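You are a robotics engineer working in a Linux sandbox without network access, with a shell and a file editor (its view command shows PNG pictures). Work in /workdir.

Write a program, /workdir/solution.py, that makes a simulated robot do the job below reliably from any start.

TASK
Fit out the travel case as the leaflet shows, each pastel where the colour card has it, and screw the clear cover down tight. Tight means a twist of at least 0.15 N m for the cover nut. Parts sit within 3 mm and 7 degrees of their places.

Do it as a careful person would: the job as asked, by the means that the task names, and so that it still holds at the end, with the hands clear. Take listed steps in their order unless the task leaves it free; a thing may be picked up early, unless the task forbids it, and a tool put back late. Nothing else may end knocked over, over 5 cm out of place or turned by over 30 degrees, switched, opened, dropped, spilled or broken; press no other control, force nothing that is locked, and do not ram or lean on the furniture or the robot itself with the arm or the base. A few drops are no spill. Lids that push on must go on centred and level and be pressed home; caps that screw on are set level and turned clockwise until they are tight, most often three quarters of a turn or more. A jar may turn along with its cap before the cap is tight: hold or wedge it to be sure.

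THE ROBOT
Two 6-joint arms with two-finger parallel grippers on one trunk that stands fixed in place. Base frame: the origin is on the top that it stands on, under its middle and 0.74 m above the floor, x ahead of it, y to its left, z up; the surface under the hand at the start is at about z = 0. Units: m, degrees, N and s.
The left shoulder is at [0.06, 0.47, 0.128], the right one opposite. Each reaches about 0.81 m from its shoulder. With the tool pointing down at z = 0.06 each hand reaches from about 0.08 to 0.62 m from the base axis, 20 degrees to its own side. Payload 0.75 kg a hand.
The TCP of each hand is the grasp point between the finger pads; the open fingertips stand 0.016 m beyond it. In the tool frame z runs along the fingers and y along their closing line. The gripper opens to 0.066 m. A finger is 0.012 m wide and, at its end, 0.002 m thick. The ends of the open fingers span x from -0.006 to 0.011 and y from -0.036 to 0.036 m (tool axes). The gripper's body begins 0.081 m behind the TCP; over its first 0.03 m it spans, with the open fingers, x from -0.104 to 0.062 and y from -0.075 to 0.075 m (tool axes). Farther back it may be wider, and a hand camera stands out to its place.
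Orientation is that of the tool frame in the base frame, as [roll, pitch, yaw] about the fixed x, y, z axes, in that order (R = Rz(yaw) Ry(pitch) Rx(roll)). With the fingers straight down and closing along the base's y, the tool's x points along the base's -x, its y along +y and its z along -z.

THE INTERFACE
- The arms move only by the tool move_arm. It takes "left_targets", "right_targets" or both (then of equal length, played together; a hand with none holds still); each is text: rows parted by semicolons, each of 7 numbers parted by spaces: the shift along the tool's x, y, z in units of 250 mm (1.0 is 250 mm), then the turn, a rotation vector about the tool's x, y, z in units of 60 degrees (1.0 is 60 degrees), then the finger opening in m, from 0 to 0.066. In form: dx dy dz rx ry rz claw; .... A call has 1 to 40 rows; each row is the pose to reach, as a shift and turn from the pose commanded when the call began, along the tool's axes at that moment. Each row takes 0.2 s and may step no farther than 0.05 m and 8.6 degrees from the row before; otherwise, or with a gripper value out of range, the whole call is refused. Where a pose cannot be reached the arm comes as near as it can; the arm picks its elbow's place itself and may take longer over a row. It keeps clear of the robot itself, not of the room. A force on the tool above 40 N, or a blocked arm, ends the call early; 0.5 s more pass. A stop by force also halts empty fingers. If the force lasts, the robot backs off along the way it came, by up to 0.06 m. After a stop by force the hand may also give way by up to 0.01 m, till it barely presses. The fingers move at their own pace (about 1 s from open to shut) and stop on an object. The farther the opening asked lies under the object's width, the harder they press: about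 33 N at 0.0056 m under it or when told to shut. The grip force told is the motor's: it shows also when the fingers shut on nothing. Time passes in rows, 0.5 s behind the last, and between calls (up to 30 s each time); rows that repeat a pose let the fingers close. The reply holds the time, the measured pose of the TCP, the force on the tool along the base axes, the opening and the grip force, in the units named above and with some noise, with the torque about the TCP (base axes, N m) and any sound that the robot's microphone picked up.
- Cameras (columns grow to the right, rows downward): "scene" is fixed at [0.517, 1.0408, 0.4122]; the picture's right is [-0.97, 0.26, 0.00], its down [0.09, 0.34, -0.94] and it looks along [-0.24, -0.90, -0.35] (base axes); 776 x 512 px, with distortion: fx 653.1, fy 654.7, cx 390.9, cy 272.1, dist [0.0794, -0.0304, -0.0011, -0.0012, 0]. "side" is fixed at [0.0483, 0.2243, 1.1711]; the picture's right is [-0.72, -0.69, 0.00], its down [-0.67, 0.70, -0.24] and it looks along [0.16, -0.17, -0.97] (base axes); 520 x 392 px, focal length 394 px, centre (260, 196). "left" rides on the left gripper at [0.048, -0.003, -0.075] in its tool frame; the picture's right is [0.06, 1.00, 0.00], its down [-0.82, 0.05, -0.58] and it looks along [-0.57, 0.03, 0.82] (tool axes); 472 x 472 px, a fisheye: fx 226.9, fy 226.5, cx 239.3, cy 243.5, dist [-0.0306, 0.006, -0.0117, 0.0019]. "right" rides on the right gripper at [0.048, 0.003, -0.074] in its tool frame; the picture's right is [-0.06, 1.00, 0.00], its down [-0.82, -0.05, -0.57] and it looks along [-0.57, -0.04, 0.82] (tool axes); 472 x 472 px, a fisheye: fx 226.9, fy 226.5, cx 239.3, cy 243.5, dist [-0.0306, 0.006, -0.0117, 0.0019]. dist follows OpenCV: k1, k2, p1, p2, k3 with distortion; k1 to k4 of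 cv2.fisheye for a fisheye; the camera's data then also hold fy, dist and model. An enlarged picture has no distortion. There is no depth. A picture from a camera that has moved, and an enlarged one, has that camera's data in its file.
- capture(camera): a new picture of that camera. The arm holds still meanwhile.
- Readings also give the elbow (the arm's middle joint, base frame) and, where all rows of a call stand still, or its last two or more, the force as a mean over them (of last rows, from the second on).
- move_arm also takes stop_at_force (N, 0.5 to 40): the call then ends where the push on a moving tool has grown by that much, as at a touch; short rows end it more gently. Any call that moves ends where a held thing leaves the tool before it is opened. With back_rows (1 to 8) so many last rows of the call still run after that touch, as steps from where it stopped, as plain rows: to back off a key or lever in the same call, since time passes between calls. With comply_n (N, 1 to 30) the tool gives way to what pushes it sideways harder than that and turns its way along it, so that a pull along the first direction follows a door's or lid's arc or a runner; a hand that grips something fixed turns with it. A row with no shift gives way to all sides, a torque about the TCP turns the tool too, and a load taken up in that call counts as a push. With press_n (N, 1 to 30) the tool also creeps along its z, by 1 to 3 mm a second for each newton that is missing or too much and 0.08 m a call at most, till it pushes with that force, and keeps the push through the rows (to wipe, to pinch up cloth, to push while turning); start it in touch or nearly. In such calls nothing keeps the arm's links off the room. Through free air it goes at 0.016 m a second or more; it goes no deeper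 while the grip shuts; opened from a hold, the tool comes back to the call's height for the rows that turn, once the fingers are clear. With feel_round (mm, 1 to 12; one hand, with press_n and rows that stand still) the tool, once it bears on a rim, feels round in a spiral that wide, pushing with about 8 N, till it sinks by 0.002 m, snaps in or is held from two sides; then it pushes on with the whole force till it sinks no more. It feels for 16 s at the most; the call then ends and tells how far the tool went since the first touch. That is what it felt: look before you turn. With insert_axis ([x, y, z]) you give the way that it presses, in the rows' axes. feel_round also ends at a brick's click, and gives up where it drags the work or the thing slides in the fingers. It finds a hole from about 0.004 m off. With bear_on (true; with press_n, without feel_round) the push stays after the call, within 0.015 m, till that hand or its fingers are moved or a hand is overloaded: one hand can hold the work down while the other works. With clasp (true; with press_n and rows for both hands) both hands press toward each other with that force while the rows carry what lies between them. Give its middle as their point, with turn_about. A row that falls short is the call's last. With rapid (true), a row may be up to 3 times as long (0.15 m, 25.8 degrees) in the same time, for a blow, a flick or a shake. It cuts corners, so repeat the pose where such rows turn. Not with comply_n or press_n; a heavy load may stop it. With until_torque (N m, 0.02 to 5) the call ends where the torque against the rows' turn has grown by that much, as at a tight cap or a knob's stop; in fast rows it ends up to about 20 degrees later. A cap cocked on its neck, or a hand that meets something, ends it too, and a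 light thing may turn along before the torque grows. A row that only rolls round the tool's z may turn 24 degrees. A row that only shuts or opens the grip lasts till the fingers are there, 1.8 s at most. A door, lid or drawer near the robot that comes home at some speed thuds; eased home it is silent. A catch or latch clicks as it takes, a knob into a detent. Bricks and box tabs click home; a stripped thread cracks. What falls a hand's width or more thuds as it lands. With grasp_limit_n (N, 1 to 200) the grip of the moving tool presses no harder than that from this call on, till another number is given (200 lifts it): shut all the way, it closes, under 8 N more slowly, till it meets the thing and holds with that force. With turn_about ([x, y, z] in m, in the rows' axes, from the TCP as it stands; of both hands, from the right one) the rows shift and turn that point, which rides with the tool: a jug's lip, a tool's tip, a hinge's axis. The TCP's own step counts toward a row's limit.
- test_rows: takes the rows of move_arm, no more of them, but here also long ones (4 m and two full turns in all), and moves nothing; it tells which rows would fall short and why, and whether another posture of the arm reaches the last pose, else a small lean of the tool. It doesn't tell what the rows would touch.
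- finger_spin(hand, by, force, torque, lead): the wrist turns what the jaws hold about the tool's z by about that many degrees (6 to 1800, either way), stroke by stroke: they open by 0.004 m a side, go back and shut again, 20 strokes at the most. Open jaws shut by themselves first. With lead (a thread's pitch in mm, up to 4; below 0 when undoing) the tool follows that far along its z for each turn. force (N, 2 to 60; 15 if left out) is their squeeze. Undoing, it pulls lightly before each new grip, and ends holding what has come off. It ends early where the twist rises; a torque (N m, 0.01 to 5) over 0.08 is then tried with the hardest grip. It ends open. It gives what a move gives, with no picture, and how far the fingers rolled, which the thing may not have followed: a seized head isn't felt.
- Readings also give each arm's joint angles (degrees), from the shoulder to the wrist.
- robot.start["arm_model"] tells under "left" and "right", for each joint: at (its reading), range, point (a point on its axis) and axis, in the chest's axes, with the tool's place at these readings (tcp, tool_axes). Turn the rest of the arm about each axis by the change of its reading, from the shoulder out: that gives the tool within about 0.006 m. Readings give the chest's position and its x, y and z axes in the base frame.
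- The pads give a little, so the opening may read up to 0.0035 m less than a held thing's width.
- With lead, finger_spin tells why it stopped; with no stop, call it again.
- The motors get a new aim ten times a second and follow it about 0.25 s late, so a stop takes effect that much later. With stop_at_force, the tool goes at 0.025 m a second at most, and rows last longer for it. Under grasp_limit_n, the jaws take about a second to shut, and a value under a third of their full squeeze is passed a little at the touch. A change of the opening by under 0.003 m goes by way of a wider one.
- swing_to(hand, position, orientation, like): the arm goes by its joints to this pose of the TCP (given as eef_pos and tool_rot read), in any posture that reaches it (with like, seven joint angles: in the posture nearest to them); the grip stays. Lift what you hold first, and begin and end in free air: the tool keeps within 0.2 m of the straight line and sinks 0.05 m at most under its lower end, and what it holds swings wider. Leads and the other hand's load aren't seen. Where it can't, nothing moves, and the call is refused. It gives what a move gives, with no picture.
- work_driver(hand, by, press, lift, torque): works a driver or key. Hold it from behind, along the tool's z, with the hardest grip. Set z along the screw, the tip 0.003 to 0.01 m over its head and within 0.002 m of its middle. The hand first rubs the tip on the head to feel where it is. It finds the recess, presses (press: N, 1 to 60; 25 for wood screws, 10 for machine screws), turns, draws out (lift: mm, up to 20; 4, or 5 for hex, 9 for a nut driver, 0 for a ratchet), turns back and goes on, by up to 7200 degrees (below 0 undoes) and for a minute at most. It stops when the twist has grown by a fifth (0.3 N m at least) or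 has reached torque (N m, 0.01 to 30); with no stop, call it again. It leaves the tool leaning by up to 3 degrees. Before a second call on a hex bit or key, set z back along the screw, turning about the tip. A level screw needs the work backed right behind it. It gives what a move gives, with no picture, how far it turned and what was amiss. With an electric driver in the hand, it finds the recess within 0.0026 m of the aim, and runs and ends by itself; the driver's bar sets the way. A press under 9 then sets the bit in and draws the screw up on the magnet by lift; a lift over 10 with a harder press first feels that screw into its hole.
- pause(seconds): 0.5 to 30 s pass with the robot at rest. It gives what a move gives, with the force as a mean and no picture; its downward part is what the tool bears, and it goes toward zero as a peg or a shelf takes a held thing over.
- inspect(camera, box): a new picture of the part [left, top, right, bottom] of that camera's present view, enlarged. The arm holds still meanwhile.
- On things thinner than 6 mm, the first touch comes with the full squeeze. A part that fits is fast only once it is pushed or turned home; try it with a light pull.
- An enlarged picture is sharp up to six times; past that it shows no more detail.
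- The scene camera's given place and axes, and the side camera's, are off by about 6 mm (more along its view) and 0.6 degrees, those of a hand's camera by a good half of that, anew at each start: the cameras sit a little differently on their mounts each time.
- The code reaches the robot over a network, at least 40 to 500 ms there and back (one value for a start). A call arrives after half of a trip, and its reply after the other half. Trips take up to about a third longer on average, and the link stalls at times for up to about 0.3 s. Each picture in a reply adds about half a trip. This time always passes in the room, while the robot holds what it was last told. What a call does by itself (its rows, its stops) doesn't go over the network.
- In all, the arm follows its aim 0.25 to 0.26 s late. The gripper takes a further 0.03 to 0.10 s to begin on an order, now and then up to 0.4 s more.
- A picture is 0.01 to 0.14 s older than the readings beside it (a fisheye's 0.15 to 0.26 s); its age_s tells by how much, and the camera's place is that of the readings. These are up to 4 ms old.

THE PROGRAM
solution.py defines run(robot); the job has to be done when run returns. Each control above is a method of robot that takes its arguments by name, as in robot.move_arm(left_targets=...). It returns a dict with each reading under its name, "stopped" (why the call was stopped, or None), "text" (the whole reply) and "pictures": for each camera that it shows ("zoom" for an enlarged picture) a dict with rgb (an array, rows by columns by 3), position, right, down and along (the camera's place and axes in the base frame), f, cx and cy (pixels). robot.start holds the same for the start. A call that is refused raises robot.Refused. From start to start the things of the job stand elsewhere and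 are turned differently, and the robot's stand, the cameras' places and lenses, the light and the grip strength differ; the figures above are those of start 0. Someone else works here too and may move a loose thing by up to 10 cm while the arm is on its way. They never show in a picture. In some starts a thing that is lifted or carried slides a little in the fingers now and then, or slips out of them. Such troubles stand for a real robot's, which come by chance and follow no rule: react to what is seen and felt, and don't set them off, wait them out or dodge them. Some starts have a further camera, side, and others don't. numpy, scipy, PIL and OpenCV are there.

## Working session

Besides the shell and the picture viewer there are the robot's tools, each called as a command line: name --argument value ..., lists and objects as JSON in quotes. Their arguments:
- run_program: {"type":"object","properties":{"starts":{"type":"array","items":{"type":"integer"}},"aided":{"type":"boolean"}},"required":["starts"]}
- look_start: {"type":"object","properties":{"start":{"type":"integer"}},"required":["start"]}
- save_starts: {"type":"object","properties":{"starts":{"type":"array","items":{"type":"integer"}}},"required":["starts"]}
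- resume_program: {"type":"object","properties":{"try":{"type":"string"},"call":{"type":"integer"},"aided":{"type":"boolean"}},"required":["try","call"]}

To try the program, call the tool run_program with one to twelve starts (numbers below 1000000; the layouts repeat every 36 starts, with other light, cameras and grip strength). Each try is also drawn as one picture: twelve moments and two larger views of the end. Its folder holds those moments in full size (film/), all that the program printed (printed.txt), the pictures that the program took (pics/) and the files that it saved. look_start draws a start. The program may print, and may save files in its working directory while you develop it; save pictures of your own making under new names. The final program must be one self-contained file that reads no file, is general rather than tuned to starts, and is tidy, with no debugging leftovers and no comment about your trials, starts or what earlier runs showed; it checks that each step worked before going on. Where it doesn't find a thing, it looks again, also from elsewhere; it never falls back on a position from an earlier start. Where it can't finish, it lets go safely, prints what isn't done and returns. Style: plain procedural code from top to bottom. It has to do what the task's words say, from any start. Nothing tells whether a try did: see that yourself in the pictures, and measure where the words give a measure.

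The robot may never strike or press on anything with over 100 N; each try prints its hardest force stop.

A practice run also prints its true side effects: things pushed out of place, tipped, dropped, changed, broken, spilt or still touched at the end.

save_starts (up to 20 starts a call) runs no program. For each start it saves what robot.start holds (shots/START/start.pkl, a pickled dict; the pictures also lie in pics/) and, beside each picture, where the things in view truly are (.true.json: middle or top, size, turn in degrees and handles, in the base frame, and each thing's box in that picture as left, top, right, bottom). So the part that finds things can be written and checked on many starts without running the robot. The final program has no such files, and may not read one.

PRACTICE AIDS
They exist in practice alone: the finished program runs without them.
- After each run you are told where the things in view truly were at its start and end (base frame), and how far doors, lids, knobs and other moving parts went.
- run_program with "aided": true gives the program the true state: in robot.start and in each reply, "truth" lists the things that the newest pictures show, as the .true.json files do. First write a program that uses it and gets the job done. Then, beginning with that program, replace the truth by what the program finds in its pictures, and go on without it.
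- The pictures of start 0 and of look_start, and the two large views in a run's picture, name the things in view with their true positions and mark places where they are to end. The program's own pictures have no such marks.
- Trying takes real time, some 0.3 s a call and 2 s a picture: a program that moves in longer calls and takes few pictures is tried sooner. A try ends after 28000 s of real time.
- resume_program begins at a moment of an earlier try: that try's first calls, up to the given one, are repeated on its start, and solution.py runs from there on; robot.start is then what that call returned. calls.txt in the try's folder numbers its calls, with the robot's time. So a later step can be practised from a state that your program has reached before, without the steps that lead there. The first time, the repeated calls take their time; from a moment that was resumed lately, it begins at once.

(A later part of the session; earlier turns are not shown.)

```bash
cd /workdir && cat src/00_head.py src/10_geometry.py src/20_arm.py src/30_motion.py
```

```text
"""Fit out the travel case: three dividers, twelve pastels, the clear cover and its two nuts.

The hand cameras find everything by fitting the edges of known shapes. Each arm is calibrated against the case, and
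each part is lined up with its place in a picture that shows both. Lengths are in m, poses are 4 x 4 matrices.
"""
import itertools

import cv2
import numpy as np
from numpy.linalg import inv, norm
from scipy import ndimage
from scipy.optimize import least_squares, linear_sum_assignment, minimize
from scipy.spatial.transform import Rotation

MM = 0.001
DEG = np.pi / 180


class Trouble(Exception):
    """A step did not work as planned."""


class Dropped(Trouble):
    """What a hand held is gone."""


class Stuck(Exception):
    """Trying again would not help."""
# ---------------------------------------------------------------- geometry

def shift(x=0.0, y=0.0, z=0.0):
    pose = np.eye(4)
    pose[:3, 3] = x, y, z
    return pose


def turn(axis, angle):
    """A turn about the x, y or z axis, in radians."""
    i, j = {"x": (1, 2), "y": (2, 0), "z": (0, 1)}[axis]
    pose = np.eye(4)
    pose[i, i] = pose[j, j] = np.cos(angle)
    pose[j, i] = np.sin(angle)
    pose[i, j] = -pose[j, i]
    return pose


def flat(x, y, z=0.0, yaw=0.0):
    return shift(x, y, z) @ turn("z", yaw)


def down(x, y, z, yaw=0.0, lean=0.0):
    """A tool pose with the fingers down. The camera looks toward yaw, and lean tips the fingers that way too."""
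    return flat(x, y, z, yaw) @ turn("y", np.pi - lean)


def twist(six):
    pose = shift(*six[:3])
    pose[:3, :3] = cv2.Rodrigues(np.array(six[3:6], float))[0]
    return pose


def untwist(pose):
    return np.r_[pose[:3, 3], Rotation.from_matrix(pose[:3, :3]).as_rotvec()]


def apply(pose, points):
    return np.asarray(points) @ pose[:3, :3].T + pose[:3, 3]


def yaw_of(pose):
    return np.arctan2(pose[1, 0], pose[0, 0])


def level(pose, z):
    return flat(pose[0, 3], pose[1, 3], z, yaw_of(pose))


def wrap(angle, period=2 * np.pi):
    return (angle + period / 2) % period - period / 2


def apart(a, b):
    """The level distance between two poses."""
    return norm(a[:2, 3] - b[:2, 3])


def spread(millimetres, degrees):
    """How uncertain a pose is along and about its three axes."""
    return np.r_[np.ones(3) * millimetres * MM, np.ones(3) * degrees * DEG]
# ---------------------------------------------------------------- the arm as a model
# Joints, in radians: waist, shoulder (from upright), elbow, forearm roll, wrist pitch, tool roll.

UPPER_ARM, FOREARM, HAND = 0.3059, 0.3, 0.19975


def tool_pose(arm, q):
    return (shift(*arm["shoulder"]) @ turn("z", q[0]) @ turn("y", q[1]) @ shift(z=UPPER_ARM) @ turn("y", q[2])
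            @ shift(z=FOREARM) @ turn("z", q[3]) @ turn("y", q[4]) @ turn("z", q[5]) @ shift(z=HAND))


def joints(arm, pose):
    x, y, z = pose[:3, 3] - HAND * pose[:3, 2] - arm["shoulder"]
    elbow = np.arccos(np.clip((x * x + y * y + z * z - UPPER_ARM ** 2 - FOREARM ** 2) / (2 * UPPER_ARM * FOREARM), -1, 1))
    waist = np.arctan2(y, x)
    shoulder = np.arctan2(np.hypot(x, y), z) - np.arctan2(FOREARM * np.sin(elbow), UPPER_ARM + FOREARM * np.cos(elbow))
    wrist = turn("y", -shoulder - elbow) @ turn("z", -waist) @ pose
    return np.array([waist, shoulder, elbow, np.arctan2(wrist[1, 2], wrist[0, 2]),
                     np.arccos(np.clip(wrist[2, 2], -1, 1)), np.arctan2(wrist[2, 1], -wrist[2, 0])])


def loads(q):
    """The weight on each joint, as a share of that with the arm stretched out."""
    upper, fore, hand = np.sin([q[1], q[1] + q[2], q[1] + q[2] + q[4]])
    return np.array([0, 0.55 * upper + 0.38 * fore + 0.07 * hand, 0.85 * fore + 0.15 * hand, 0, hand, 0])


def true_pose(arm, reading):
    """Where the tool really is when the motors read this pose."""
    q = joints(arm, reading)
    errors = arm["errors"]
    return shift(*errors[12:15]) @ tool_pose(arm, q + errors[:6] + errors[6:12] * loads(q))


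def reading_for(arm, pose):
    """What the motors read when the tool really is at this pose."""
    errors = arm["errors"]
    q = joints(arm, shift(*-errors[12:15]) @ pose) - errors[:6]
    return tool_pose(arm, q - errors[6:12] * loads(q))


def camera_mount(arm):
    return twist(arm["errors"][15:]) @ arm["mount"]


def new_arm(name, robot=None):
    """Its errors are six joint offsets, six bends under load, the shift of its base and six of the camera's mount."""
    side = 1 if name == "left" else -1
    return {"name": name, "side": side, "shoulder": np.array([0.06, 0.47 * side, 0.128]), "errors": np.zeros(21),
            "mount": flat(48 * MM, -3 * MM * side, -74.7 * MM, (90 - 3.43 * side) * DEG) @ turn("x", -35.1 * DEG),
            "sightings": [], "slack": np.zeros(6), "robot": robot, "opening": OPEN, "load": None, "in step": False}
# ---------------------------------------------------------------- moving

OPEN = 0.066
SAG = np.array([0, 1.65, 0.65, 0, 0, 0]) * DEG
STICTION = np.array([0.27, 0.55, 0.38, 0.05, 0.07, 0.27]) * DEG
TRAVEL_HEIGHT = 0.088


def note(arm, reply):
    name = arm["name"]
    arm["reading"] = shift(*reply[name + "_eef_pos"])
    arm["reading"][:3, :3] = Rotation.from_euler("xyz", reply[name + "_tool_rot"], degrees=True).as_matrix()
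    arm["width"] = reply[name + "_grip_width"]
    arm["push"] = reply.get(name + "_mean force", reply[name + "_force"])[2]
    arm["twist"] = reply[name + "_torque"][2]
    return reply


def tool_of(arm):
    return true_pose(arm, arm["reading"])


def slack_after(arm, command):
    """How far each joint trails through its stiction, once this command has followed the present one."""
    return np.clip(arm["slack"] + joints(arm, command) - joints(arm, arm["command"]), -STICTION, STICTION)


def send(arm, commands, **options):
    """Play commanded poses, and raise Trouble where the robot stops early or falls short."""
    for first in range(0, len(commands), 40):
        part = commands[first:first + 40]
        rows = [[*untwist(inv(arm["command"]) @ pose) / spread(250, 60), arm["opening"]] for pose in part]
        targets = {arm["name"] + "_targets": ";".join(" ".join(f"{value:.6f}" for value in row) for row in rows)}
        reply = note(arm, arm["robot"].move_arm(**targets, **options))
        for pose in part:
            arm["slack"], arm["command"] = slack_after(arm, pose), pose
        failure = reply["stopped"] or "the arm can't reach there" * ("out of reach" in reply["text"])
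        if failure:
            lose_step(arm)
        if arm["load"] and (arm["width"] < arm["load"]["grip"]["width"] / 2 or "left the tool" in failure):
            raise Dropped(f"the {arm['load']['kind']} slipped out of the fingers")
        if failure:
            raise Trouble(failure)


def command_for(arm, q, slack):
    """The command that holds the joints at these readings."""
    return tool_pose(arm, q - SAG * loads(q) + slack)


def lose_step(arm):
    """Once the robot has moved by itself, its command is known only roughly till the next swing."""
    arm["slack"], arm["in step"] = np.zeros(6), False
    arm["command"] = command_for(arm, joints(arm, arm["reading"]), 0)


def swing(arm, pose):
    """Give the arm an absolute command, which the rows that follow build on."""
    command = command_for(arm, joints(arm, reading_for(arm, pose)), arm["slack"])
    angles = Rotation.from_matrix(command[:3, :3]).as_euler("xyz", degrees=True)
    reply = note(arm, arm["robot"].swing_to(hand=arm["name"], position=command[:3, 3].tolist(), orientation=angles.tolist()))
    arm["command"], arm["in step"] = command, not reply["stopped"]


def paced(path, step, degrees=7.0):
    """Poses along a path, a function on 0 to 1, that lie at most a step apart."""
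    for count in itertools.count(1):
        poses = [path(k / count) for k in range(count + 1)]
        moves = (untwist(inv(a) @ b) for a, b in zip(poses, poses[1:]))
        if all(norm(move[:3]) <= step and norm(move[3:]) <= degrees * DEG for move in moves):
            return poses[1:]


def straight(start, end, step, degrees=7.0):
    move = untwist(inv(start) @ end)
    return paced(lambda share: start @ twist(move * share), step, degrees)


def by_joints(arm, start, end, step):
    first, last = joints(arm, start), joints(arm, end)
    return paced(lambda share: tool_pose(arm, first + (last - first) * share), step)


def follow(arm, way):
    """Move the tool through these poses, with commands that allow for the sag and the stiction of each joint."""
    q, slack, commands = joints(arm, arm["reading"]), arm["slack"], [arm["command"]]
    unexplained = joints(arm, arm["command"]) - joints(arm, command_for(arm, q, slack))
    for pose in way:
        before, q = q, joints(arm, reading_for(arm, pose))
        slack = np.clip(slack + 8 * (q - before), -STICTION, STICTION)
        unexplained *= np.exp(-2 * norm(q - before))
        commands += straight(commands[-1], command_for(arm, q, slack + unexplained), 0.045, 8.3)
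    send(arm, commands[1:] + commands[-1:] * 2)
    dbg("follow", len(way), (tool_of(arm) - way[-1])[:3, 3] / MM, untwist(inv(way[-1]) @ tool_of(arm))[3:] / DEG, unexplained / DEG)  #D


def glide(arm, pose):
    follow(arm, straight(tool_of(arm), pose, 0.01))


def raised(pose, height=TRAVEL_HEIGHT):
    return shift(z=max(height - pose[2, 3], 0)) @ pose


def rise(arm):
    """Lift the tool straight up, and bring the arm in step there if that is needed."""
    if tool_of(arm)[2, 3] < TRAVEL_HEIGHT - 4 * MM:
        glide(arm, raised(tool_of(arm)))
    if not arm["in step"]:
        swing(arm, shift(z=10 * MM) @ tool_of(arm))


def nudge(arm, move, yaw=0.0):
    """Shift and turn the tool by a little, with a command that first takes up the stiction of each joint."""
    command = arm["command"]
    offset = joints(arm, arm["reading"]) - joints(arm, command) + arm["slack"]
    for _ in range(60):
        reached = tool_pose(arm, joints(arm, command) + offset - slack_after(arm, command))
        command = shift(*0.4 * (move - (reached - arm["reading"])[:3, 3])) @ command
        if yaw:
            command = command @ turn("z", -0.4 * (yaw - yaw_of(reached @ inv(arm["reading"]))))
    send(arm, straight(arm["command"], command, 4 * MM) + [command] * 2)


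def steer(arm, goal):
    """Bring the tool back to the goal's position if it has wandered off."""
    for _ in range(3):
        off = (goal - tool_of(arm))[:3, 3]
        if norm(off) > 1.5 * MM:
            nudge(arm, 0.7 * off)


def set_fingers(arm, opening, squeeze=200):
    arm["opening"] = opening
    send(arm, [arm["command"]] * 4, grasp_limit_n=squeeze)


def roll(arm, by, degrees, sink=0.0, **options):
    """Roll the wrist, so many degrees a row, while the tool sinks. Clockwise is positive."""
    commands = paced(lambda share: arm["command"] @ flat(0, 0, sink * share, by * share), 1, degrees)
    send(arm, commands + commands[-1:], **options)


def lift_out(arm, height):
    """Raise the tool in short steps that keep it plumb, so that what it holds does not bind."""
    goal = shift(z=1.5 * height) @ tool_of(arm)
    for _ in range(12):
        off = (goal - tool_of(arm))[:3, 3]
        if off[2] > 3 * MM:
            nudge(arm, np.r_[0.6 * off[:2], 4 * MM])


def lower(arm, held, goal, entry, play, length=0.0):
    """Lower what the tool holds (a pose in its frame) to the goal in short steps, steering all the way, till it is there
    or bears on something. For the last stretch, the entry, it has only so much play. Gives the height that is left."""
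    free_push, wiggles = None, 0
    for _ in range(50):
        part = tool_of(arm) @ held
        off, yaw = (goal - part)[:3, 3], yaw_of(goal @ inv(part))
        above_entry = -off[2] - entry
        dbg("  lower", off / MM, round(yaw / DEG, 2), arm["push"], round(above_entry / MM, 1))  #D
        if free_push is None or above_entry > 1.5 * MM:
            free_push = np.clip(arm["push"], 1.5, 6)
        if off[2] > -0.15 * play:
            break
        if arm["push"] > free_push + 2.5:
            if off[2] > -2 * MM or wiggles == 2 or arm["push"] > 14:
                break
            wiggles += 1
            nudge(arm, np.r_[off[:2], 0])
            continue
        drop = min(max(1.5 * MM, play, 0.4 * above_entry), 0.5 * MM - off[2])
        if -0.5 * MM < above_entry < 2.5 * MM and np.hypot(norm(off[:2]), yaw * length / 2) > 0.7 * play:
            drop = 0.5 * MM
        elif above_entry < -2 * MM:
            drop = min(4 * MM, max(1.2 * MM, -0.6 * off[2]))
        gain = 0.8 if norm(off[:2]) > 1.2 * MM else 0.55
        nudge(arm, np.r_[gain * off[:2], -drop], 0.7 * yaw if abs(yaw) > 0.25 * DEG and above_entry > 0 else 0)
    return -off[2]
```

```bash
cd /workdir && cat src/40_vision.py src/50_shapes.py src/55_calibration.py
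```

```text
# ---------------------------------------------------------------- fitting known shapes to pictures
# A view is a picture with its lens, its camera pose and, as "free", each pixel's distance from what hides the scene.
# Edges are rows of a point and its direction. Boxes are rows of x, x, y, y, z, z and a number for the material.

def project(view, points):
    """The pixels of points in the base frame."""
    x, y, z = np.moveaxis(apply(inv(view["camera"]), points), -1, 0)
    if view.get("model") == "fisheye":
        radius = np.hypot(x, y) + 1e-12
        angle = np.minimum(np.arctan2(radius, z), 1.45)
        scale = angle * np.polyval([*view["dist"][::-1], 1], angle ** 2) / radius
    else:
        scale = 1 / np.maximum(z, 1e-3)
    return np.stack([view["f"] * x * scale + view["cx"], view.get("fy", view["f"]) * y * scale + view["cy"]], -1) - 0.5


def sample(image, pixels, method=cv2.INTER_LINEAR):
    grid = np.float32(pixels).reshape(len(pixels), -1, 2)
    return cv2.remap(image, grid, None, method).reshape(pixels.shape[:-1] + image.shape[2:])


def masked(view, bodies):
    """The view without what lies behind these convex bodies, each given by points on its edges."""
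    free = np.uint8(view["free"] > 0)
    for points in bodies:
        pixels = project(view, points)
        cv2.fillConvexPoly(free, cv2.convexHull(np.int32(np.clip(pixels, -2e4, 2e4).round())), 0)
    return {**view, "free": cv2.distanceTransform(free, cv2.DIST_L2, 3)}


def line_edges(start, end, count):
    along = np.subtract(end, start)
    points = start + along * ((np.arange(count) + 0.5) / count)[:, None]
    return np.c_[points, np.tile(along / norm(along), (count, 1))]


def ring_edges(radius, z, count):
    angle = np.arange(count) * 2 * np.pi / count
    return np.c_[radius * np.cos(angle), radius * np.sin(angle), z + 0 * angle, -np.sin(angle), np.cos(angle), 0 * angle]


def box_edges(boxes, step, least=1):
    """The ridges of a body built of boxes, and the seams between its materials, lifted just off the surface."""
    low, high, material = boxes[:, 0:6:2], boxes[:, 1:6:2], boxes[:, 6]
    found = []
    for box, axis, first, second in itertools.product(boxes[material > 0], range(3), (0, 1), (0, 1)):
        start, end = (box[np.roll([side, first, second], axis) + [0, 2, 4]] for side in (0, 1))
        edges = line_edges(start, end, max(least, round(norm(end - start) / step)))
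        around = np.roll([[0, 1, 1], [0, 1, -1], [0, -1, -1], [0, -1, 1]], axis, 1) * 1e-6
        probes = edges[:, None, None, :3] + around[:, None]
        inside = ((probes > low) & (probes < high)).all(3)
        solid = inside.any(2)
        kinds = np.ma.array(material[inside.argmax(2)], mask=~solid)
        keep = (solid.sum(1) == 1) | (solid.sum(1) < 4) & np.ma.filled(kinds.min(1) != kinds.max(1), False)
        edges[:, :3] += ~solid @ around
        found.append(edges[keep])
    return np.concatenate(found)


def unhidden(edges, boxes, eye, pose=np.eye(4)):
    """The edges that no box hides from the eye. The pose is that of their frame in the boxes' frame."""
    points = apply(pose, edges[:, None, :3])
    ray = apply(pose, eye) - points + 1e-12
    near, far = (boxes[:, 0:6:2] - points) / ray, (boxes[:, 1:6:2] - points) / ray
    enter, leave = np.minimum(near, far).max(2), np.maximum(near, far).min(2)
    return edges[~((enter < leave) & (leave > 0) & (enter < 1)).any(1)]


def eye_in(view, pose):
    return (inv(pose) @ view["camera"])[:3, 3]


def edge_profiles(view, edges, pose, reach):
    """For each edge point in sight, the colour gradient across the edge at every half pixel within reach, and
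    how far the edge moves across itself as the pose changes."""
    pixels = project(view, apply(pose, edges[:, :3]))
    seen = sample(view["free"], pixels) > 2.5 if len(edges) else np.zeros(0, bool)
    if seen.sum() < 6:
        return np.zeros((0, 4 * reach + 1, 3)), np.zeros((0, 6))
    points, along, pixels = edges[seen, :3], edges[seen, 3:], pixels[seen]
    moved = (project(view, apply(pose, points[:, None] + 1e-5 * np.eye(3))) - pixels[:, None]) / 1e-5
    tangent = np.einsum("nk,nkj->nj", along, moved)
    tangent /= norm(tangent, axis=1)[:, None] + 1e-9
    normal = tangent[:, ::-1] * [-1, 1]
    by_shift = np.einsum("nkj,nj->nk", moved, normal)
    across = pixels[:, None] + normal[:, None] * np.arange(-reach - 0.5, reach + 0.6, 0.5)[:, None]
    colours = sum(sample(view["image"], across + side * tangent[:, None], cv2.INTER_CUBIC) for side in (-1.2, 0, 1.2)) / 3
    gradient = (colours[:, 2:] - colours[:, :-2]) * (sample(view["free"], across)[:, 1:-1, None] > 1.5)
    return gradient, np.c_[by_shift, np.cross(points, by_shift)]


def search_pose(views, shape, pose, doubt, reach):
    """The pose, within about the doubt, that lays most edges of the shape on edges of the pictures."""
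    profiles = [edge_profiles(view, shape(eye_in(view, pose)), pose, reach) for view in views]
    gradient, jacobian = (np.concatenate(part) for part in zip(*profiles))
    if not len(gradient):
        return pose
    skip = len(gradient) // 500 + 1
    strength, jacobian = norm(gradient[::skip], axis=2), jacobian[::skip] * doubt * 2
    strength = np.sqrt(strength + 4)
    strength -= strength.mean(1)[:, None]
    random = np.random.default_rng(0)
    stiffness = jacobian.T @ jacobian / len(jacobian)
    best = np.zeros((1, 6))
    for width in np.geomspace(1.5 * reach, 1, 6):
        scatter = inv(np.eye(6) + stiffness / width ** 2 * 3)
        tries = np.r_[best, best[random.integers(len(best), size=1200)] + random.multivariate_normal(np.zeros(6), scatter, 1200)]
        smooth = np.pad(ndimage.gaussian_filter1d(strength, width / 3, axis=1, mode="constant"), ((0, 0), (1, 1)))
        index = np.clip(np.rint(tries @ jacobian.T).astype(int) + 2 * reach + 1, 0, 4 * reach + 2)
        score = smooth[np.arange(len(smooth)), index].mean(1) - 0.01 * (tries ** 2).sum(1)
        best = tries[np.argsort(-score)[:40]]
    return pose @ twist(best[0] * doubt)


def fit_pose(views, shape, expected, doubt, searches=(), reaches=(3, 2, 2)):
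    """Fit a shape, a function from the eye's place to the edges seen from there. Gives the pose, its covariance, the
    number of edge points in sight and the share of them that the pictures confirm."""
    pose = expected
    for reach in searches:
        pose = search_pose(views, shape, pose, doubt, reach)
    shapes = [shape(eye_in(view, pose)) for view in views]
    for reach in reaches:
        profiles = [edge_profiles(view, edges, pose, reach) for view, edges in zip(views, shapes)]
        gradient, jacobian = (np.concatenate(part) for part in zip(*profiles))
        strength = norm(gradient, axis=2)
        before, here, after = strength[:, :-2], strength[:, 1:-1], strength[:, 2:]
        places = np.arange(-reach + 0.5, reach, 0.5)
        peaks = here * (here > before) * (here >= after)
        pick = np.arange(len(peaks)), (peaks * np.exp(-(places / reach) ** 2)).argmax(1)
        offset = (places + 0.25 * (before - after) / np.minimum(before - 2 * here + after, -1e-6))[pick]
        trust = np.clip((peaks[pick] - 1.5) / 8, 0, 1)
        offset = np.where(trust > 0, offset, reach)
        strayed, step = untwist(inv(expected) @ pose), np.zeros(6)
        for _ in range(6):
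            weight = trust / (1 + ((offset - jacobian @ step) / (reach / 4)) ** 2)
            covariance = inv(jacobian.T @ (jacobian * weight[:, None]) + np.diag(doubt ** -2))
            step = covariance @ (jacobian.T @ (weight * offset) - strayed / doubt ** 2)
        pose = pose @ twist(step)
    confirmed = (abs(offset - jacobian @ step) < 0.7) * np.minimum(4 * trust, 1)
    return {"pose": pose, "covariance": covariance, "count": len(offset), "share": confirmed.sum() / max(len(offset), 1)}
# ---------------------------------------------------------------- the shapes of the things, each about its foot's middle

BAY_Y = np.array([99.15, 33.05, -33.05, -99.15]) * MM
ROW_X = np.array([-34, 0, 34]) * MM
SLOT_Y = np.array([66.15, 0, -66.15]) * MM
STUD_Y = np.array([138.5, -138.5]) * MM
SLOT_FLOOR, POCKET_FLOOR, FOAM_TOP, CASE_TOP, STUD_TOP = np.array([7, 10, 16, 30, 47]) * MM

TRAY_FLOOR, RACK_FLOOR = 4 * MM, 4 * MM
SIZE = {kind: np.array(size) * MM for kind, size in {
    "pastel": (44.4, 16.4, 16.6), "divider": (126, 5, 22), "nut": (22.8, 22.8, 14.5), "knob": (23, 23, 22),
    "cover": (295, 137, 3), "tray": (212, 248, 12), "rack": (70, 88, 12)}.items()}


def boxes_mm(*rows):
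    return np.array([[*sorted(row[0:2]), *sorted(row[2:4]), *row[4:]] for row in rows], float) * np.r_[[MM] * 6, 1]


def build_case():
    table, wood, foam, cradle = range(4)
    rows = [(-999, 999, -999, 999, -10, 0, table), (-68.5, 68.5, -147.5, 147.5, 0, 7, wood),
            (69.8, 81.6, -148.8, 148.8, 0, 10, cradle)]
    walls = (129.5, 69.25, 63.05, 3.1, -3.1, -63.05, -69.25, -129.5)
    ribs = (-59.5, -43.7, -24.3, -9.7, 9.7, 24.3, 43.7, 59.5)
    for side in (1, -1):
        rows += [(-68.5, 68.5, 129.5 * side, 147.5 * side, 7, 30, wood), (63.6 * side, 68.5 * side, -129.5, 129.5, 7, 30, wood),
                 (-81.6, 81.6, 148.8 * side, 160.8 * side, 0, 10, cradle), (-81.6, -69.8, 119 * side, 148.8 * side, 0, 10, cradle)]
        rows += [(59.5 * side, 63.6 * side, *walls[k:k + 2], 7, 30, wood) for k in (0, 2, 4, 6)]
    for y, left, right in zip(BAY_Y / MM, walls[::2], walls[1::2]):
        rows += [(-59.5, 59.5, left, y + 23.7, 7, 16, foam), (-59.5, 59.5, y - 23.7, right, 7, 16, foam),
                 (-59.5, 59.5, y - 23.7, y + 23.7, 7, 10, foam)]
        rows += [(*ribs[k:k + 2], y - 23.7, y + 23.7, 10, 16, foam) for k in (0, 2, 4, 6)]
    return boxes_mm(*rows)


CASE_BOXES = build_case()
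CASE_EDGES = box_edges(CASE_BOXES, 4 * MM)
CASE_FITTINGS = boxes_mm((-105, -68.6, -62, 62, 0, 22, 0), (-3, 3, 135.5, 141.5, 30.1, 47, 0), (-3, 3, -141.5, -135.5, 30.1, 47, 0))
TRAY_BOXES = boxes_mm((-103.5, 103.5, -121.5, 121.5, 0, 4, 1), *[
    row for side in (1, -1) for row in ((103.5 * side, 106 * side, -124, 124, 0, 12, 1), (-103.5, 103.5, 121.5 * side, 124 * side, 0, 12, 1))])
ROBOT_BOXES = boxes_mm((-55, 55, -55, 55, 0, 80, 1), (-200, 30, -30, 30, 0, 900, 1),
                       *[(-150, 160, y - 100, y + 100, 0, 12, 1) for y in (470, -470)],
                       *[(-150, 60 + x, y - width, y + width, 33, 170, 1) for y in (470, -470) for x, width in ring_edges(114, 0, 24)[1:6, :2]])
HAND_BODIES = [box_edges(boxes_mm(box), 25 * MM)[:, :3] for box in (
    (-35, 35, -76, 76, -130, -78, 1), (-118, -35, -28, 28, -135, -80, 1), (35, 66, -25, 25, -120, -62, 1), (-35, 35, -35, 35, -235, -130, 1))]


def finger_points(opening, side, *points):
    return (np.array(points) * MM + [0, opening / 2, 0]) * [1, side, 1]


def finger_edges(opening):
    """The outline of both fingers as the hand camera sees it, in the tool's frame."""
    lines = (((9.37, 0.23, 14.6), (15.4, 13.4, -15.4), 30), ((8, 0, 15.8), (0, 0, 15.8), 8),
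             ((-1.75, 0.08, 14.6), (-16.8, 4.26, -27.4), 40))
    return np.concatenate([line_edges(*finger_points(opening, side, start, end), count)[1:]
                           for side in (1, -1) for start, end, count in lines])


def finger_bodies(opening):
    """Convex pieces that cover the fingers in the hand camera's picture, in the tool's frame."""
    pieces = (((9.4, 0, 16), (-2, 0, 16), (-29, 6, -63), (17, 16, -21), (-29, 40, -63)),
              ((18, 9, -26), (18, 120, -26), (-30, 120, -90), (-30, 6, -90)))
    return [finger_points(opening, side, *piece) for side in (1, -1) for piece in pieces]


def hand_bodies(opening):
    """Convex pieces of the hand and its wedge-shaped fingers, as points on their outside in the tool's frame."""
    wedge = [(3.8 + edge * min(5.6 + 0.4 * back, 28), outer * (1.3 + 0.46 * back), 16 - back)
             for back in (0, 3, 7, 13, 22, 36, 60) for edge in (-1, -0.3, 0.3, 1) for outer in (0, 1)]
    return HAND_BODIES + [finger_points(opening, side, *wedge) for side in (1, -1)]


def case_shape(world):
    """The case's edges, less those behind the parts that are already in it."""
    boxes = np.concatenate([CASE_BOXES, CASE_FITTINGS, *world["fitted"].values()])
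    return lambda eye: unhidden(CASE_EDGES, boxes, eye)


def solid(kind):
    length, width, height = SIZE[kind] / MM
    return boxes_mm((-length / 2, length / 2, -width / 2, width / 2, 0, height, 1))


def points_on(kind, pose):
    """Points along the edges of the box around a thing."""
    return apply(pose, box_edges(solid(kind), SIZE[kind][0] / 14)[:, :3])


def block_shape(kind):
    edges = box_edges(solid(kind), 2.5 * MM, 7)
    return lambda eye: unhidden(edges, solid(kind), eye)


def nut_shape(eye):
    radius, foot, top = SIZE["nut"][0] / 2, 4.5 * MM, SIZE["nut"][2]
    low = ring_edges(radius, foot, 40)
    parts = [ring_edges(radius, top, 40), ring_edges(3.3 * MM, top, 14), low[low[:, :2] @ eye[:2] > radius ** 2]]
    if norm(eye[:2]) > 2 * radius:
        for angle in np.arctan2(eye[1], eye[0]) + np.arccos(radius / norm(eye[:2])) * np.array([1, -1]):
            parts.append(line_edges(*apply(turn("z", angle), [[radius, 0, foot], [radius, 0, top]]), 4))
    return np.concatenate(parts)


def knob_shape(eye):
    """The clear cover hardly shows, but its twelve-sided knob tells its whole pose."""
    low, high = (ring_edges(SIZE["knob"][0] / 2, z, 12)[:, :3] for z in (9 * MM, SIZE["knob"][2]))
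    middles = (low + np.roll(low, 1, 0))[:, :2] / 2
    facing = ((eye[:2] - middles) * middles).sum(1) > 0
    lines = [(high[k - 1], high[k]) for k in range(12)] + [(low[k - 1], low[k]) for k in range(12) if facing[k]]
    lines += [(low[k - 1], high[k - 1]) for k in range(12) if facing[k] != facing[k - 1]]
    return np.concatenate([line_edges(*line, 6) for line in lines])


SHAPE = {"pastel": block_shape("pastel"), "divider": block_shape("divider"), "cover": knob_shape, "nut": nut_shape}
MARK = {"pastel": "pastel", "divider": "divider", "cover": "knob", "nut": "nut"}
# ---------------------------------------------------------------- views and calibration

def posed(view):
    """The view with its camera placed by the arm's present calibration, and with the fingers masked."""
    arm = view["arm"]
    tool = true_pose(arm, view["reading"])
    view = {**view, "tool": tool, "camera": tool @ camera_mount(arm) @ view["aim"], "free": view["field"]}
    return masked(view, [apply(tool, body) for body in finger_bodies(view["opening"])])


def new_view(arm, picture, aim=np.eye(4)):
    rgb = np.ascontiguousarray(picture["rgb"])
    rows, columns = np.indices(rgb.shape[:2])
    field = np.pad(np.ones_like(rows)[1:-1, 1:-1], 1) > 0
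    if picture.get("model") == "fisheye":
        field &= (np.hypot(columns - picture["cx"], rows - picture["cy"]) < 1.04 * picture["f"]) & (rows < 0.87 * len(rgb))
    return posed({**picture, "rgb": rgb, "image": cv2.GaussianBlur(np.float32(rgb), (0, 0), 0.6), "field": field,
                  "arm": arm, "reading": arm["reading"], "opening": arm["width"], "aim": aim})


def look(arm):
    return new_view(arm, arm["robot"].capture(camera=arm["name"])["pictures"][arm["name"]])


def look_closely(view, point, radius):
    """An enlarged view of what lies within the radius of a point, while the arm still stands as for the view."""
    arm, size = view["arm"], len(view["rgb"])
    half = int(np.clip(view["f"] * radius / norm(point - view["camera"][:3, 3]), 30, 150))
    x, y = (int(value) for value in np.clip(project(view, point), half, size - 1 - half))
    picture = arm["robot"].inspect(camera=arm["name"], box=[x - half, y - half, x + half, y + half])["pictures"]["zoom"]
    wide, narrow = (Rotation.from_matrix(np.c_[shot["right"], shot["down"], shot["along"]]) for shot in (view, picture))
    return new_view(arm, picture, twist([0, 0, 0, *(wide.inv() * narrow).as_rotvec()]))


def from_above(view, xs, ys, z):
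    """The picture laid out on a level grid (rows along x, columns along y), and where it shows the grid."""
    points = np.stack(np.broadcast_arrays(xs[:, None], ys[None], z), -1)
    pixels = project(view, points)
    return sample(view["image"], pixels), sample(view["free"], pixels) > 2


def calibrate_mount(arm, views):
    """Find where the camera sits on the hand, from the outline of the open fingers."""
    view = {**views[0], "image": np.mean([view["image"] for view in views], 0), "camera": arm["mount"], "free": views[0]["field"]}
    fit = fit_pose([masked(view, [])], lambda eye: finger_edges(view["opening"]), np.eye(4), spread(4, 0.4), (30, 8))
    arm["mount"] = inv(fit["pose"]) @ arm["mount"]


def rough_case(view):
    """How well, and at which pose, the view shows something as dark and as large as the case."""
    step = 5 * MM
    xs, ys = np.arange(0, 0.75, step), np.arange(-0.5, 0.6, step)
    image, seen = from_above(view, xs, ys, 20 * MM)
    blue, seen = image[..., 2], np.float32(seen)
    dark = np.float32(np.clip(5 - 9 * blue / np.percentile(blue[seen > 0], 60), -1, 1)) * seen
    grid = np.stack(np.meshgrid(*[np.arange(-40, 41) * step] * 2, [0], indexing="ij"), -1)[:, :, 0]
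    found = []
    for yaw in np.arange(-30, 31, 3) * DEG:
        outside = (abs(apply(turn("z", -yaw), grid)) - [0.074, 0.153, 1]).max(2)
        template = np.float32((outside < 0.025) * np.where(outside < 0, 1, -1.5))
        score = cv2.filter2D(dark, -1, template, borderType=cv2.BORDER_CONSTANT) / abs(template).sum()
        i, j = np.unravel_index(score.argmax(), score.shape)
        found.append((score[i, j], flat(xs[i], ys[j], 0, yaw)))
    return max(found, key=lambda entry: entry[0])


def sight_case(world, view, expected, doubt, searches):
    """The pose at which the view shows the case, or None. A sighting is kept for the calibration."""
    fit = fit_pose([view], case_shape(world), expected, doubt, searches)
    dbg_fit("case", [view], case_shape(world), fit, expected)  #D
    if fit["count"] < 250 or fit["share"] < 0.68:
        return None
    weight = np.linalg.cholesky(inv(16 * fit["covariance"] + np.diag(spread(0.3, 0.06) ** 2))).T
    view["arm"]["sightings"].append((view["reading"], inv(view["camera"] @ inv(view["aim"])) @ fit["pose"], weight))
    return fit["pose"]


def calibrate(world):
    """Fit the errors of both arms and the pose of the case to all sightings."""
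    arms = world["arms"]
    usual = np.r_[np.array([0.7, 0.7, 0.7, 1.5, 1.5, 3, 0, 0.4, 0.6, 0, 0.5, 0]) * DEG, spread(0.7, 0)[:3], spread([0.25, 0.15, 0.4], 0.25)]

    def misfit(values):
        world["case"] = flat(values[0], values[1], 0, values[2])
        parts = [values[3:]]
        for arm, errors in zip(arms, values[3:].reshape(2, -1)):
            arm["errors"] = errors * usual
            parts += [weight @ untwist(inv(world["case"]) @ true_pose(arm, reading) @ camera_mount(arm) @ seen)
                      for reading, seen, weight in arm["sightings"]]
        return np.concatenate(parts)

    first = np.r_[world["case"][:2, 3], yaw_of(world["case"]), np.ravel([arm["errors"] / (usual + 1e-12) for arm in arms])]
    misfit(least_squares(misfit, first, loss="soft_l1", f_scale=2, x_scale="jac", max_nfev=30, ftol=1e-4).x)
```

```bash
cd /workdir && cat src/60_find.py src/75_survey.py
```

```text
# ---------------------------------------------------------------- finding the things

CELL = 2 * MM
TABLE_X, TABLE_Y = np.arange(-0.07, 0.7, CELL), np.arange(-0.575, 0.69, CELL)
CARD, LEAFLET = (0.303, 0.216), (0.426, 0.303)
CARD_FIELDS = [(up, across) for across in (102, 34, -34, -102) for up in (66, 108, 150)]
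KNOB_TINT, NUT_TINT = np.array([0.55, 0.42, 0.33]), np.array([1, 0.85, 0.3])
PASTEL_TINTS = {"red": (0.93, 0.27, 0.32), "orange": (1.07, 0.64, 0.32), "yellow": (1.1, 1.01, 0.3), "blue": (0.27, 0.43, 0.94),
                "purple": (0.55, 0.34, 0.8), "pink": (1.06, 0.73, 0.91), "brown": (0.56, 0.37, 0.27), "green": (0.39, 0.72, 0.33),
                "teal": (0.26, 0.79, 0.84), "black": (0.24, 0.23, 0.25), "grey": (0.7, 0.71, 0.77), "white": (1.1, 1.12, 1.14)}


def grid(xs, ys, z=0.0):
    return np.stack(np.broadcast_arrays(xs[:, None], ys[None], z), -1)


def edge_map(views, z):
    """The edges that the views show at this height over the table, as products xx, 2 xy and yy of a capped gradient."""
    total, weights = 0, 1e-3
    for view in views:
        image, seen = from_above(view, TABLE_X, TABLE_Y, z)
        along_x, along_y = np.gradient(np.log(image + 40), axis=(0, 1))
        xx, xy, yy = ((a * b).sum(2) for a, b in ((along_x, along_x), (along_x, along_y), (along_y, along_y)))
        eye = view["camera"][:3, 3]
        weight = seen * (eye[2] / ((TABLE_X[:, None] - eye[0]) ** 2 + (TABLE_Y - eye[1]) ** 2 + eye[2] ** 2)) ** 4
        total, weights = total + np.dstack([xx, 2 * xy, yy]) * (weight / (xx + yy + 0.028 ** 2))[..., None], weights + weight
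    return np.float32(total / weights[..., None])


def edge_along(edges, start, end):
    """For each cell of an edge map, how well an edge runs along the line between these offsets from it."""
    points = line_edges(start, end, 100)
    span = int(max(norm(start), norm(end)) / CELL) + 2
    x, y = (np.maximum(1 - abs(points[:, [axis]] / CELL - np.arange(-span, span + 1)), 0) for axis in (0, 1))
    cos, sin = points[0, 3:5]
    return cv2.filter2D(edges @ np.float32([sin * sin - 0.3, -sin * cos, cos * cos - 0.3]), -1, np.float32(x.T @ y / 70))


def outline(kind):
    """The lines around a thing's top, which is a rectangle or else a circle."""
    x, y, _ = SIZE[kind] / 2
    corners = ring_edges(1.04 * x, 0, 8)[:, :3] if x == y else np.array([[x, y, 0], [0, y, 0], [-x, y, 0], [-x, -y, 0], [0, -y, 0], [x, -y, 0]])
    return np.stack([corners, np.roll(corners, 1, 0)], 1)


def matches(edges, usable, lines, degrees, most):
    """The poses, at any of these turns, at which all the lines lie on edges, with their scores and the best first."""
    scores = np.array([np.mean([np.log(np.maximum(edge_along(edges, *line), 0) + 0.1) for line in apply(turn("z", yaw * DEG), lines)], 0)
                       for yaw in degrees])
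    best = np.exp(scores.max(0)) * usable
    rows, columns = np.nonzero((best == ndimage.maximum_filter(best, 11)) & (best > 0.2))
    order = np.argsort(-best[rows, columns])[:most]
    return [(best[i, j], flat(TABLE_X[i], TABLE_Y[j], 0, degrees[scores[:, i, j].argmax()] * DEG))
            for i, j in zip(rows[order], columns[order])]


def nearest_views(views, pose, count):
    """The nearest views that show all around the pose."""
    points = apply(pose, ring_edges(15 * MM, 10 * MM, 8)[:, :3])
    showing = [view for view in views if (sample(view["free"], project(view, points)) > 2).all()]
    return sorted(showing, key=lambda view: norm(eye_in(view, pose)))[:count]


def tint(view, pose, kind):
    """The colour of a thing's top as a share of that of the table around it."""
    length, width, height = SIZE[kind]
    top = ring_edges(1, height, 16)[:, :3] * [0.33 * length, 0.28 * width, 1]
    around = project(view, apply(pose, np.concatenate([ring_edges(1, 0, 40)[:, :3] * (SIZE[kind] / 2 + gap) for gap in (0.022, 0.03, 0.04)])))
    ground = sample(view["image"], around)[sample(view["free"], around) > 2]
    return np.median(sample(view["image"], project(view, apply(pose, top))), 0) / np.percentile(ground, 65, axis=0)


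def unlikeness(tints, names):
    """How much each tint differs from each named colour. Brightness counts less, as the light may be patchy."""
    difference = np.array(tints)[:, None] - [PASTEL_TINTS[name] for name in names]
    return norm(difference - 0.65 * difference.mean(2, keepdims=True), axis=2)


def outside(pose, half, points):
    """How far points lie outside a box about this pose; negative within."""
    excess = abs(apply(inv(pose), points)) - half
    return norm(np.maximum(excess, 0), axis=-1) + np.minimum(excess.max(-1), 0)


def board_prints(views, pose, ups, acrosses):
    """What each view shows on a grid in the plane of a board, and where it shows that well."""
    points = apply(pose, grid(ups, acrosses))
    images, seen = [], []
    for view in views:
        pixels, ray = project(view, points), view["camera"][:3, 3] - points
        images.append(sample(view["image"], pixels))
        seen.append((sample(view["free"], pixels) > 3) & (ray @ pose[:3, 2] > 0.5 * norm(ray, axis=2)))
    return np.array(images), np.float32(seen)


def find_board(views, y, width, height):
    """The leaning board near y, as the plane on which the views agree about the print. Its pose is at the middle of
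    its foot, with x up the board and z out of its face."""
    step = 3 * MM

    def plane(values):
        return flat(values[0] / 100, y, 0, values[1] * 5 * DEG) @ turn("y", -60 * DEG)

    def agreement(values, blur, reach):
        images, seen = board_prints(views, plane(values), np.arange(0.02, height, step), np.arange(-reach, reach, step))
        fine, coarse = (ndimage.gaussian_filter(np.log(images[..., 2] + 20) * seen, (0, size, size))
                        / (ndimage.gaussian_filter(seen, (0, size, size)) + 1e-6) for size in (blur, 3 * blur))
        detail = (fine - coarse) * seen
        return detail.sum(0) ** 2 - (detail ** 2).sum(0), (detail ** 2).sum(0), seen.sum(0)

    def cost(values, blur):
        shared, energy, count = agreement(values, blur, 0.45 * width)
        return -shared.sum() / ((energy * (count - 1)).sum() + 1e-6)

    views = sorted(views, key=lambda view: abs(view["camera"][1, 3] - y) + 0.3 * abs(view["camera"][1, 2]))[:5]
    values = min(itertools.product(np.arange(44, 66, 1.5), range(-4, 5, 2)), key=lambda values: cost(values, 2))
    for blur in (2, 0.7):
        simplex = values + np.eye(3, 2) * blur / 2
        values = minimize(cost, values, (blur,), "Nelder-Mead", options={"initial_simplex": simplex, "xatol": 0.05, "fatol": 1}).x
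    shared, _, count = agreement(values, 0.7, width)
    printed = np.clip(np.maximum(shared / (count * (count - 1) + 1e-6), 0).mean(0), 0, 0.003)
    window = np.convolve(np.ones(round((width - 0.02) / step)), np.ones(5))
    dbg("board", values, cost(values, 0.7))  #D
    return plane(values) @ shift(y=np.convolve(printed, window, "same").argmax() * step - width)


def find_boards(views):
    """The colour card and the leaflet, each as its pose, width and height."""
    card = find_board(views, -0.15, *CARD)
    fields = [(up - 16, up + 16, across - 28, across + 28) for up, across in CARD_FIELDS] + [(38, 177.5, -141.7, 141.7)]
    edges = np.concatenate([box_edges(boxes_mm((*field, -0.1, 0, 1)), 12 * MM) for field in fields])
    fits = [fit_pose(facing_views(views, card)[:4], lambda eye: edges, card @ shift(y=y), spread([3, 10, 3], [1.5, 0.3, 1]), (14, 5))
            for y in np.arange(-115, 116, 23) * MM]
    fit = max(fits, key=lambda fit: fit["share"])
    dbg("card shares", np.array([fit["share"] for fit in fits]))  #D
    dbg_fit("card", facing_views(views, card)[:1], lambda eye: edges, fit, card)  #D
    views = [masked(view, [apply(fit["pose"], edges[:, :3] * [1.25, 1.1, 1])]) for view in views]
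    return [(fit["pose"], *CARD), (find_board(views, 0.3, *LEAFLET), *LEAFLET)]


def facing_views(views, card):
    """The views in the order of how well they show the card."""
    ups, acrosses = np.linspace(0.04, 0.18, 9), np.linspace(-0.14, 0.14, 15)
    return sorted(views, key=lambda view: -board_prints([view], card, ups, acrosses)[1].mean() / norm(eye_in(view, card)) ** 0.3)


def read_card(views, card):
    """The name of the colour in each field of the card."""
    colours, names = [], list(PASTEL_TINTS)
    for up, across in CARD_FIELDS:
        acrosses = np.linspace(across - 22, across + 22, 20) * MM
        images, seen = board_prints(views, card, (up + np.array([-11, -10, 10, 11])) * MM, acrosses)
        paper, clear = board_prints(views, card, np.linspace(9, 32, 8) * MM, acrosses)
        shares = [np.median(image[part > 0], 0) / np.percentile(white[rest > 0], 80, axis=0)
                  for image, part, white, rest in zip(images, seen, paper, clear) if part.mean() > 0.5 and rest.mean() > 0.3]
        if not shares:
            raise Trouble("the colour card can't be read")
        colours.append(np.median(shares, 0))
    dbg("CARD", unlikeness(colours, names).diagonal(), linear_sum_assignment(unlikeness(colours, names) ** 2)[1])  #D
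    return [names[k] for k in linear_sum_assignment(unlikeness(colours, names) ** 2)[1]]


def open_table(world, margin):
    """Which cells of the table lie so far from the fixtures."""
    points = grid(TABLE_X, TABLE_Y)
    fixtures = [(world["case"], (0.082, 0.161, 1)), (world["case"] @ shift(-0.08), (0.022, 0.055, 1))]
    fixtures += [(flat(*pose[:2, 3], 0, yaw_of(pose)) @ shift(0.2), (0.2, width / 2, 1)) for pose, width, _ in world["boards"]]
    fixtures += [(world["rack"], (0.035, 0.044, 1))] if "rack" in world else []
    fixtures += [(shift(*arm["shoulder"]) @ shift(-0.1), (0.17, 0.085, 1)) for arm in world["arms"]]
    return np.all([outside(pose, half, points) > margin for pose, half in fixtures], 0) & (norm(points, axis=-1) > 0.055)


def fit_boxes(views, boxes, found):
    """The best fit of a body on the table, from any of these matches."""
    edges = box_edges(boxes, 4 * MM)
    fits = [fit_pose(nearest_views(views, pose, 4), lambda eye: unhidden(edges, boxes, eye), pose, spread([6, 6, 0.2], [0.05, 0.05, 3]), (9, 3))
            for _, pose in found if nearest_views(views, pose, 1)]
    dbg("boxes", [round(float(fit["share"]), 2) for fit in fits])  #D
    if not fits:
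        raise Trouble("the rack or the tray is not in sight")
    return level(max(fits, key=lambda fit: fit["share"])["pose"], 0)


def find_rack(world, views):
    """The rack, by the tops of its three dividers."""
    lines = np.concatenate([outline("divider") + [0, y, 0] for y in ROW_X])
    poses = matches(edge_map(views, 26 * MM), open_table(world, 35 * MM), lines, range(0, 180, 6), 2)
    return fit_boxes(views, np.r_[solid("rack"), boxes_mm(*[(-63, 63, y - 2.5, y + 2.5, 4, 26.6, 2) for y in ROW_X / MM])], poses)


def find_tray(world, views):
    return fit_boxes(views, TRAY_BOXES, matches(edge_map(views, 11 * MM), open_table(world, 0.1), outline("tray"), range(-20, 21, 2), 2))


def cover_around(views, knob):
    """The cover's pose about its knob: the turn at which its outline is a step to a darker tint."""
    outline = box_edges(solid("cover"), 4 * MM)
    outline = outline[outline[:, 2] < MM, :3]
    outward = np.sign(outline) * (abs(outline) > SIZE["cover"] / 2) * 3 * MM
    poses = [flat(*knob[:3, 3], yaw) for yaw in np.arange(0, 180, 0.5) * DEG]
    score = 0
    for view in views:
        pixels = [project(view, np.array([apply(pose, outline + side * outward + [0, 0, 1.5 * MM]) for pose in poses])) for side in (1, -1)]
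        seen = np.all([sample(view["free"], part) > 2 for part in pixels], 0)
        outer, inner = (np.log(sample(view["image"], part)[..., 0] + 5) for part in pixels)
        score = score + (seen * np.interp(outer - inner, (-0.3, -0.06, 0.06, 0.2, 0.4), (0, -1, 1, 1, 0))).sum(1)
    dbg("cover score", round(score.max()), round(np.roll(score, -score.argmax())[40:-40].max()))  #D
    return poses[score.argmax()]


def in_case(world, pose):
    return outside(world["case"], (0.069, 0.148, 1), pose[:3, 3]) < 0


def floor_under(world, pose):
    return TRAY_FLOOR if outside(world["tray"], SIZE["tray"] * [0.5, 0.5, 9], pose[:3, 3]) < 0 else 0.0


def recognise(world, views, kind, expected, doubt):
    """What the views show of a thing of this kind near the pose: its pose, its colour and the evidence for it."""
    fit = fit_pose(views, SHAPE[kind], expected, doubt, (8, 3))
    thing = {"kind": kind, "pose": fit["pose"], "evidence": 0}
    for view in views if len(views) == 1 and fit["count"] > 20 else nearest_views(views, fit["pose"], 1):
        colour = tint(view, fit["pose"], MARK[kind])
        unlike = {"pastel": norm([*PASTEL_TINTS.values()] - colour, axis=1).min(), "cover": norm(colour - KNOB_TINT),
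                  "nut": norm(colour / colour[0] - NUT_TINT), "divider": 0}[kind]
        thing.update(colour=colour, evidence=fit["share"] + min(0.5 * norm(colour - 1), 0.3) - 2 * max(unlike - 0.17, 0))
    if len(views) == 1: dbg_fit(kind, views, SHAPE[kind], fit, expected); dbg("   evidence", round(thing["evidence"], 2), thing.get("colour"))  #D
    return thing


def find_loose(world, views, kind):
    """All that looks like a thing of this kind on the open table."""
    mark = MARK[kind]
    degrees = range(0, 180, 12) if kind == "pastel" else [0]
    found = []
    for score, pose in matches(edge_map(views, SIZE[mark][2] + MM), open_table(world, 6 * MM), outline(mark), degrees, 20):
        if score > 0.5 and nearest_views(views, pose, 1):
            thing = recognise(world, nearest_views(views, pose, 2), kind, level(pose, floor_under(world, pose)), spread([3, 3, 1], [0.1, 0.1, 8]))
            found.append({**thing, "evidence": thing["evidence"] + 2 * (score - 0.7)})
    return [thing for thing in found if thing["evidence"] > 0.5]
# ---------------------------------------------------------------- looking the table over

LOOKOUTS = ((0.49, 0.40, 0.25, 0, 10), (0.45, 0.17, 0.28, 0, 30), (0.43, 0.12, 0.22, 0, 0), (0.26, 0.06, 0.2, -60, 0),
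            (0.09, 0.13, 0.2, -80, 0), (0.14, 0.22, 0.2, -70, -15), (0.28, 0.26, 0.2, -20, -10), (0.33, 0.45, 0.23, 0, -10))


def look_around(world):
    """Views of the whole table from high above, by one hand after the other."""
    views = []
    for arm in world["arms"]:
        park(arm)
    for arm in world["arms"]:
        arm["opening"] = OPEN
        for x, y, z, yaw, lean in LOOKOUTS:
            follow(arm, way_through(arm, [tool_of(arm), down(x, y * arm["side"], z, yaw * arm["side"] * DEG, lean * DEG)]))
            views.append(look(arm))
    return views


def survey(world):
    """Find the fixtures and calibrate the arms. Gives the views that were taken."""
    views = look_around(world)
    for arm in world["arms"]:
        calibrate_mount(arm, [view for view in views if view["arm"] is arm])
    for view in map(posed, views):
        score, pose = rough_case(view)
        seen = sight_case(world, view, pose, spread(10, 2), (16, 6)) if score > 0.45 else None
        if seen is not None:
            world["case"] = seen
    if "case" not in world:
        raise Trouble("the case is not in sight")
    calibrate(world)
    views = [posed(view) for view in views]
    world["boards"] = find_boards(views)
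    world["colours"] = read_card(views, world["boards"][0][0])
    world["rack"] = find_rack(world, views)
    world["tray"] = find_tray(world, views)
    world["loose"] = [{"kind": "divider", "pose": world["rack"] @ shift(0, y, RACK_FLOOR)} for y in ROW_X]
    for arm in world["arms"]:
        for x, y, z, yaw, lean in ((-0.06, 0.06, 0.12, 0, 0), (0, 0.05, 0.11, -90, 15), (0, 0.13, 0.1, -170, 0)):
            travel(world, arm, within_reach(arm, world["case"] @ down(x, y * arm["side"], z, yaw * arm["side"] * DEG, lean * DEG)))
            sight_case(world, look(arm), world["case"], spread(3, 0.7), (6,))
    calibrate(world)
    return [posed(view) for view in views]


def take_stock(world, views):
    """Note where the parts lie that are still to be fitted."""
    world["loose"] = [thing for thing in world["loose"] if thing["kind"] == "divider" or in_case(world, thing["pose"])]
    wanted = [place["kind"] for place in world["to do"]]
    for thing in world["loose"]:
        wanted.remove(thing["kind"])
    found = [thing for kind in sorted(set(wanted) - {"divider"}) for thing in find_loose(world, views, kind)]
    for thing in found:
        thing["evidence"] -= 0.25 * sum(apart(thing["pose"], pose) < 10 * MM for pose in world["vacant"])
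    for thing in sorted(found, key=lambda thing: -thing["evidence"]):
        if thing["kind"] in wanted and all(apart(thing["pose"], other["pose"]) > 17 * MM for other in world["loose"]):
            if thing["kind"] == "cover":
                thing["pose"] = cover_around(nearest_views(views, thing["pose"], 6), thing["pose"])
            wanted.remove(thing["kind"])
            world["loose"].append(thing)
    world["stock taken"] = True
    dbg("STOCK missing", wanted, [(t["kind"], round(float(t["evidence"]), 2)) for t in world["loose"][-3:] if "evidence" in t], len(found))  #D


def choices(world, place):
    """The loose things that belong at the place. Pastels are shared out among all open pockets by their colours."""
    things = [thing for thing in world["loose"] if thing["kind"] == place["kind"]]
    if place["kind"] != "pastel" or not things:
        return things
    pockets = [other for other in world["to do"] if other["kind"] == "pastel"]
    unlike = unlikeness([thing["colour"] for thing in things], [world["colours"][pocket["field"]] for pocket in pockets])
    return [things[i] for i, j in zip(*linear_sum_assignment(np.minimum(unlike, 0.4))) if pockets[j] is place and unlike[i, j] < 0.3]
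```

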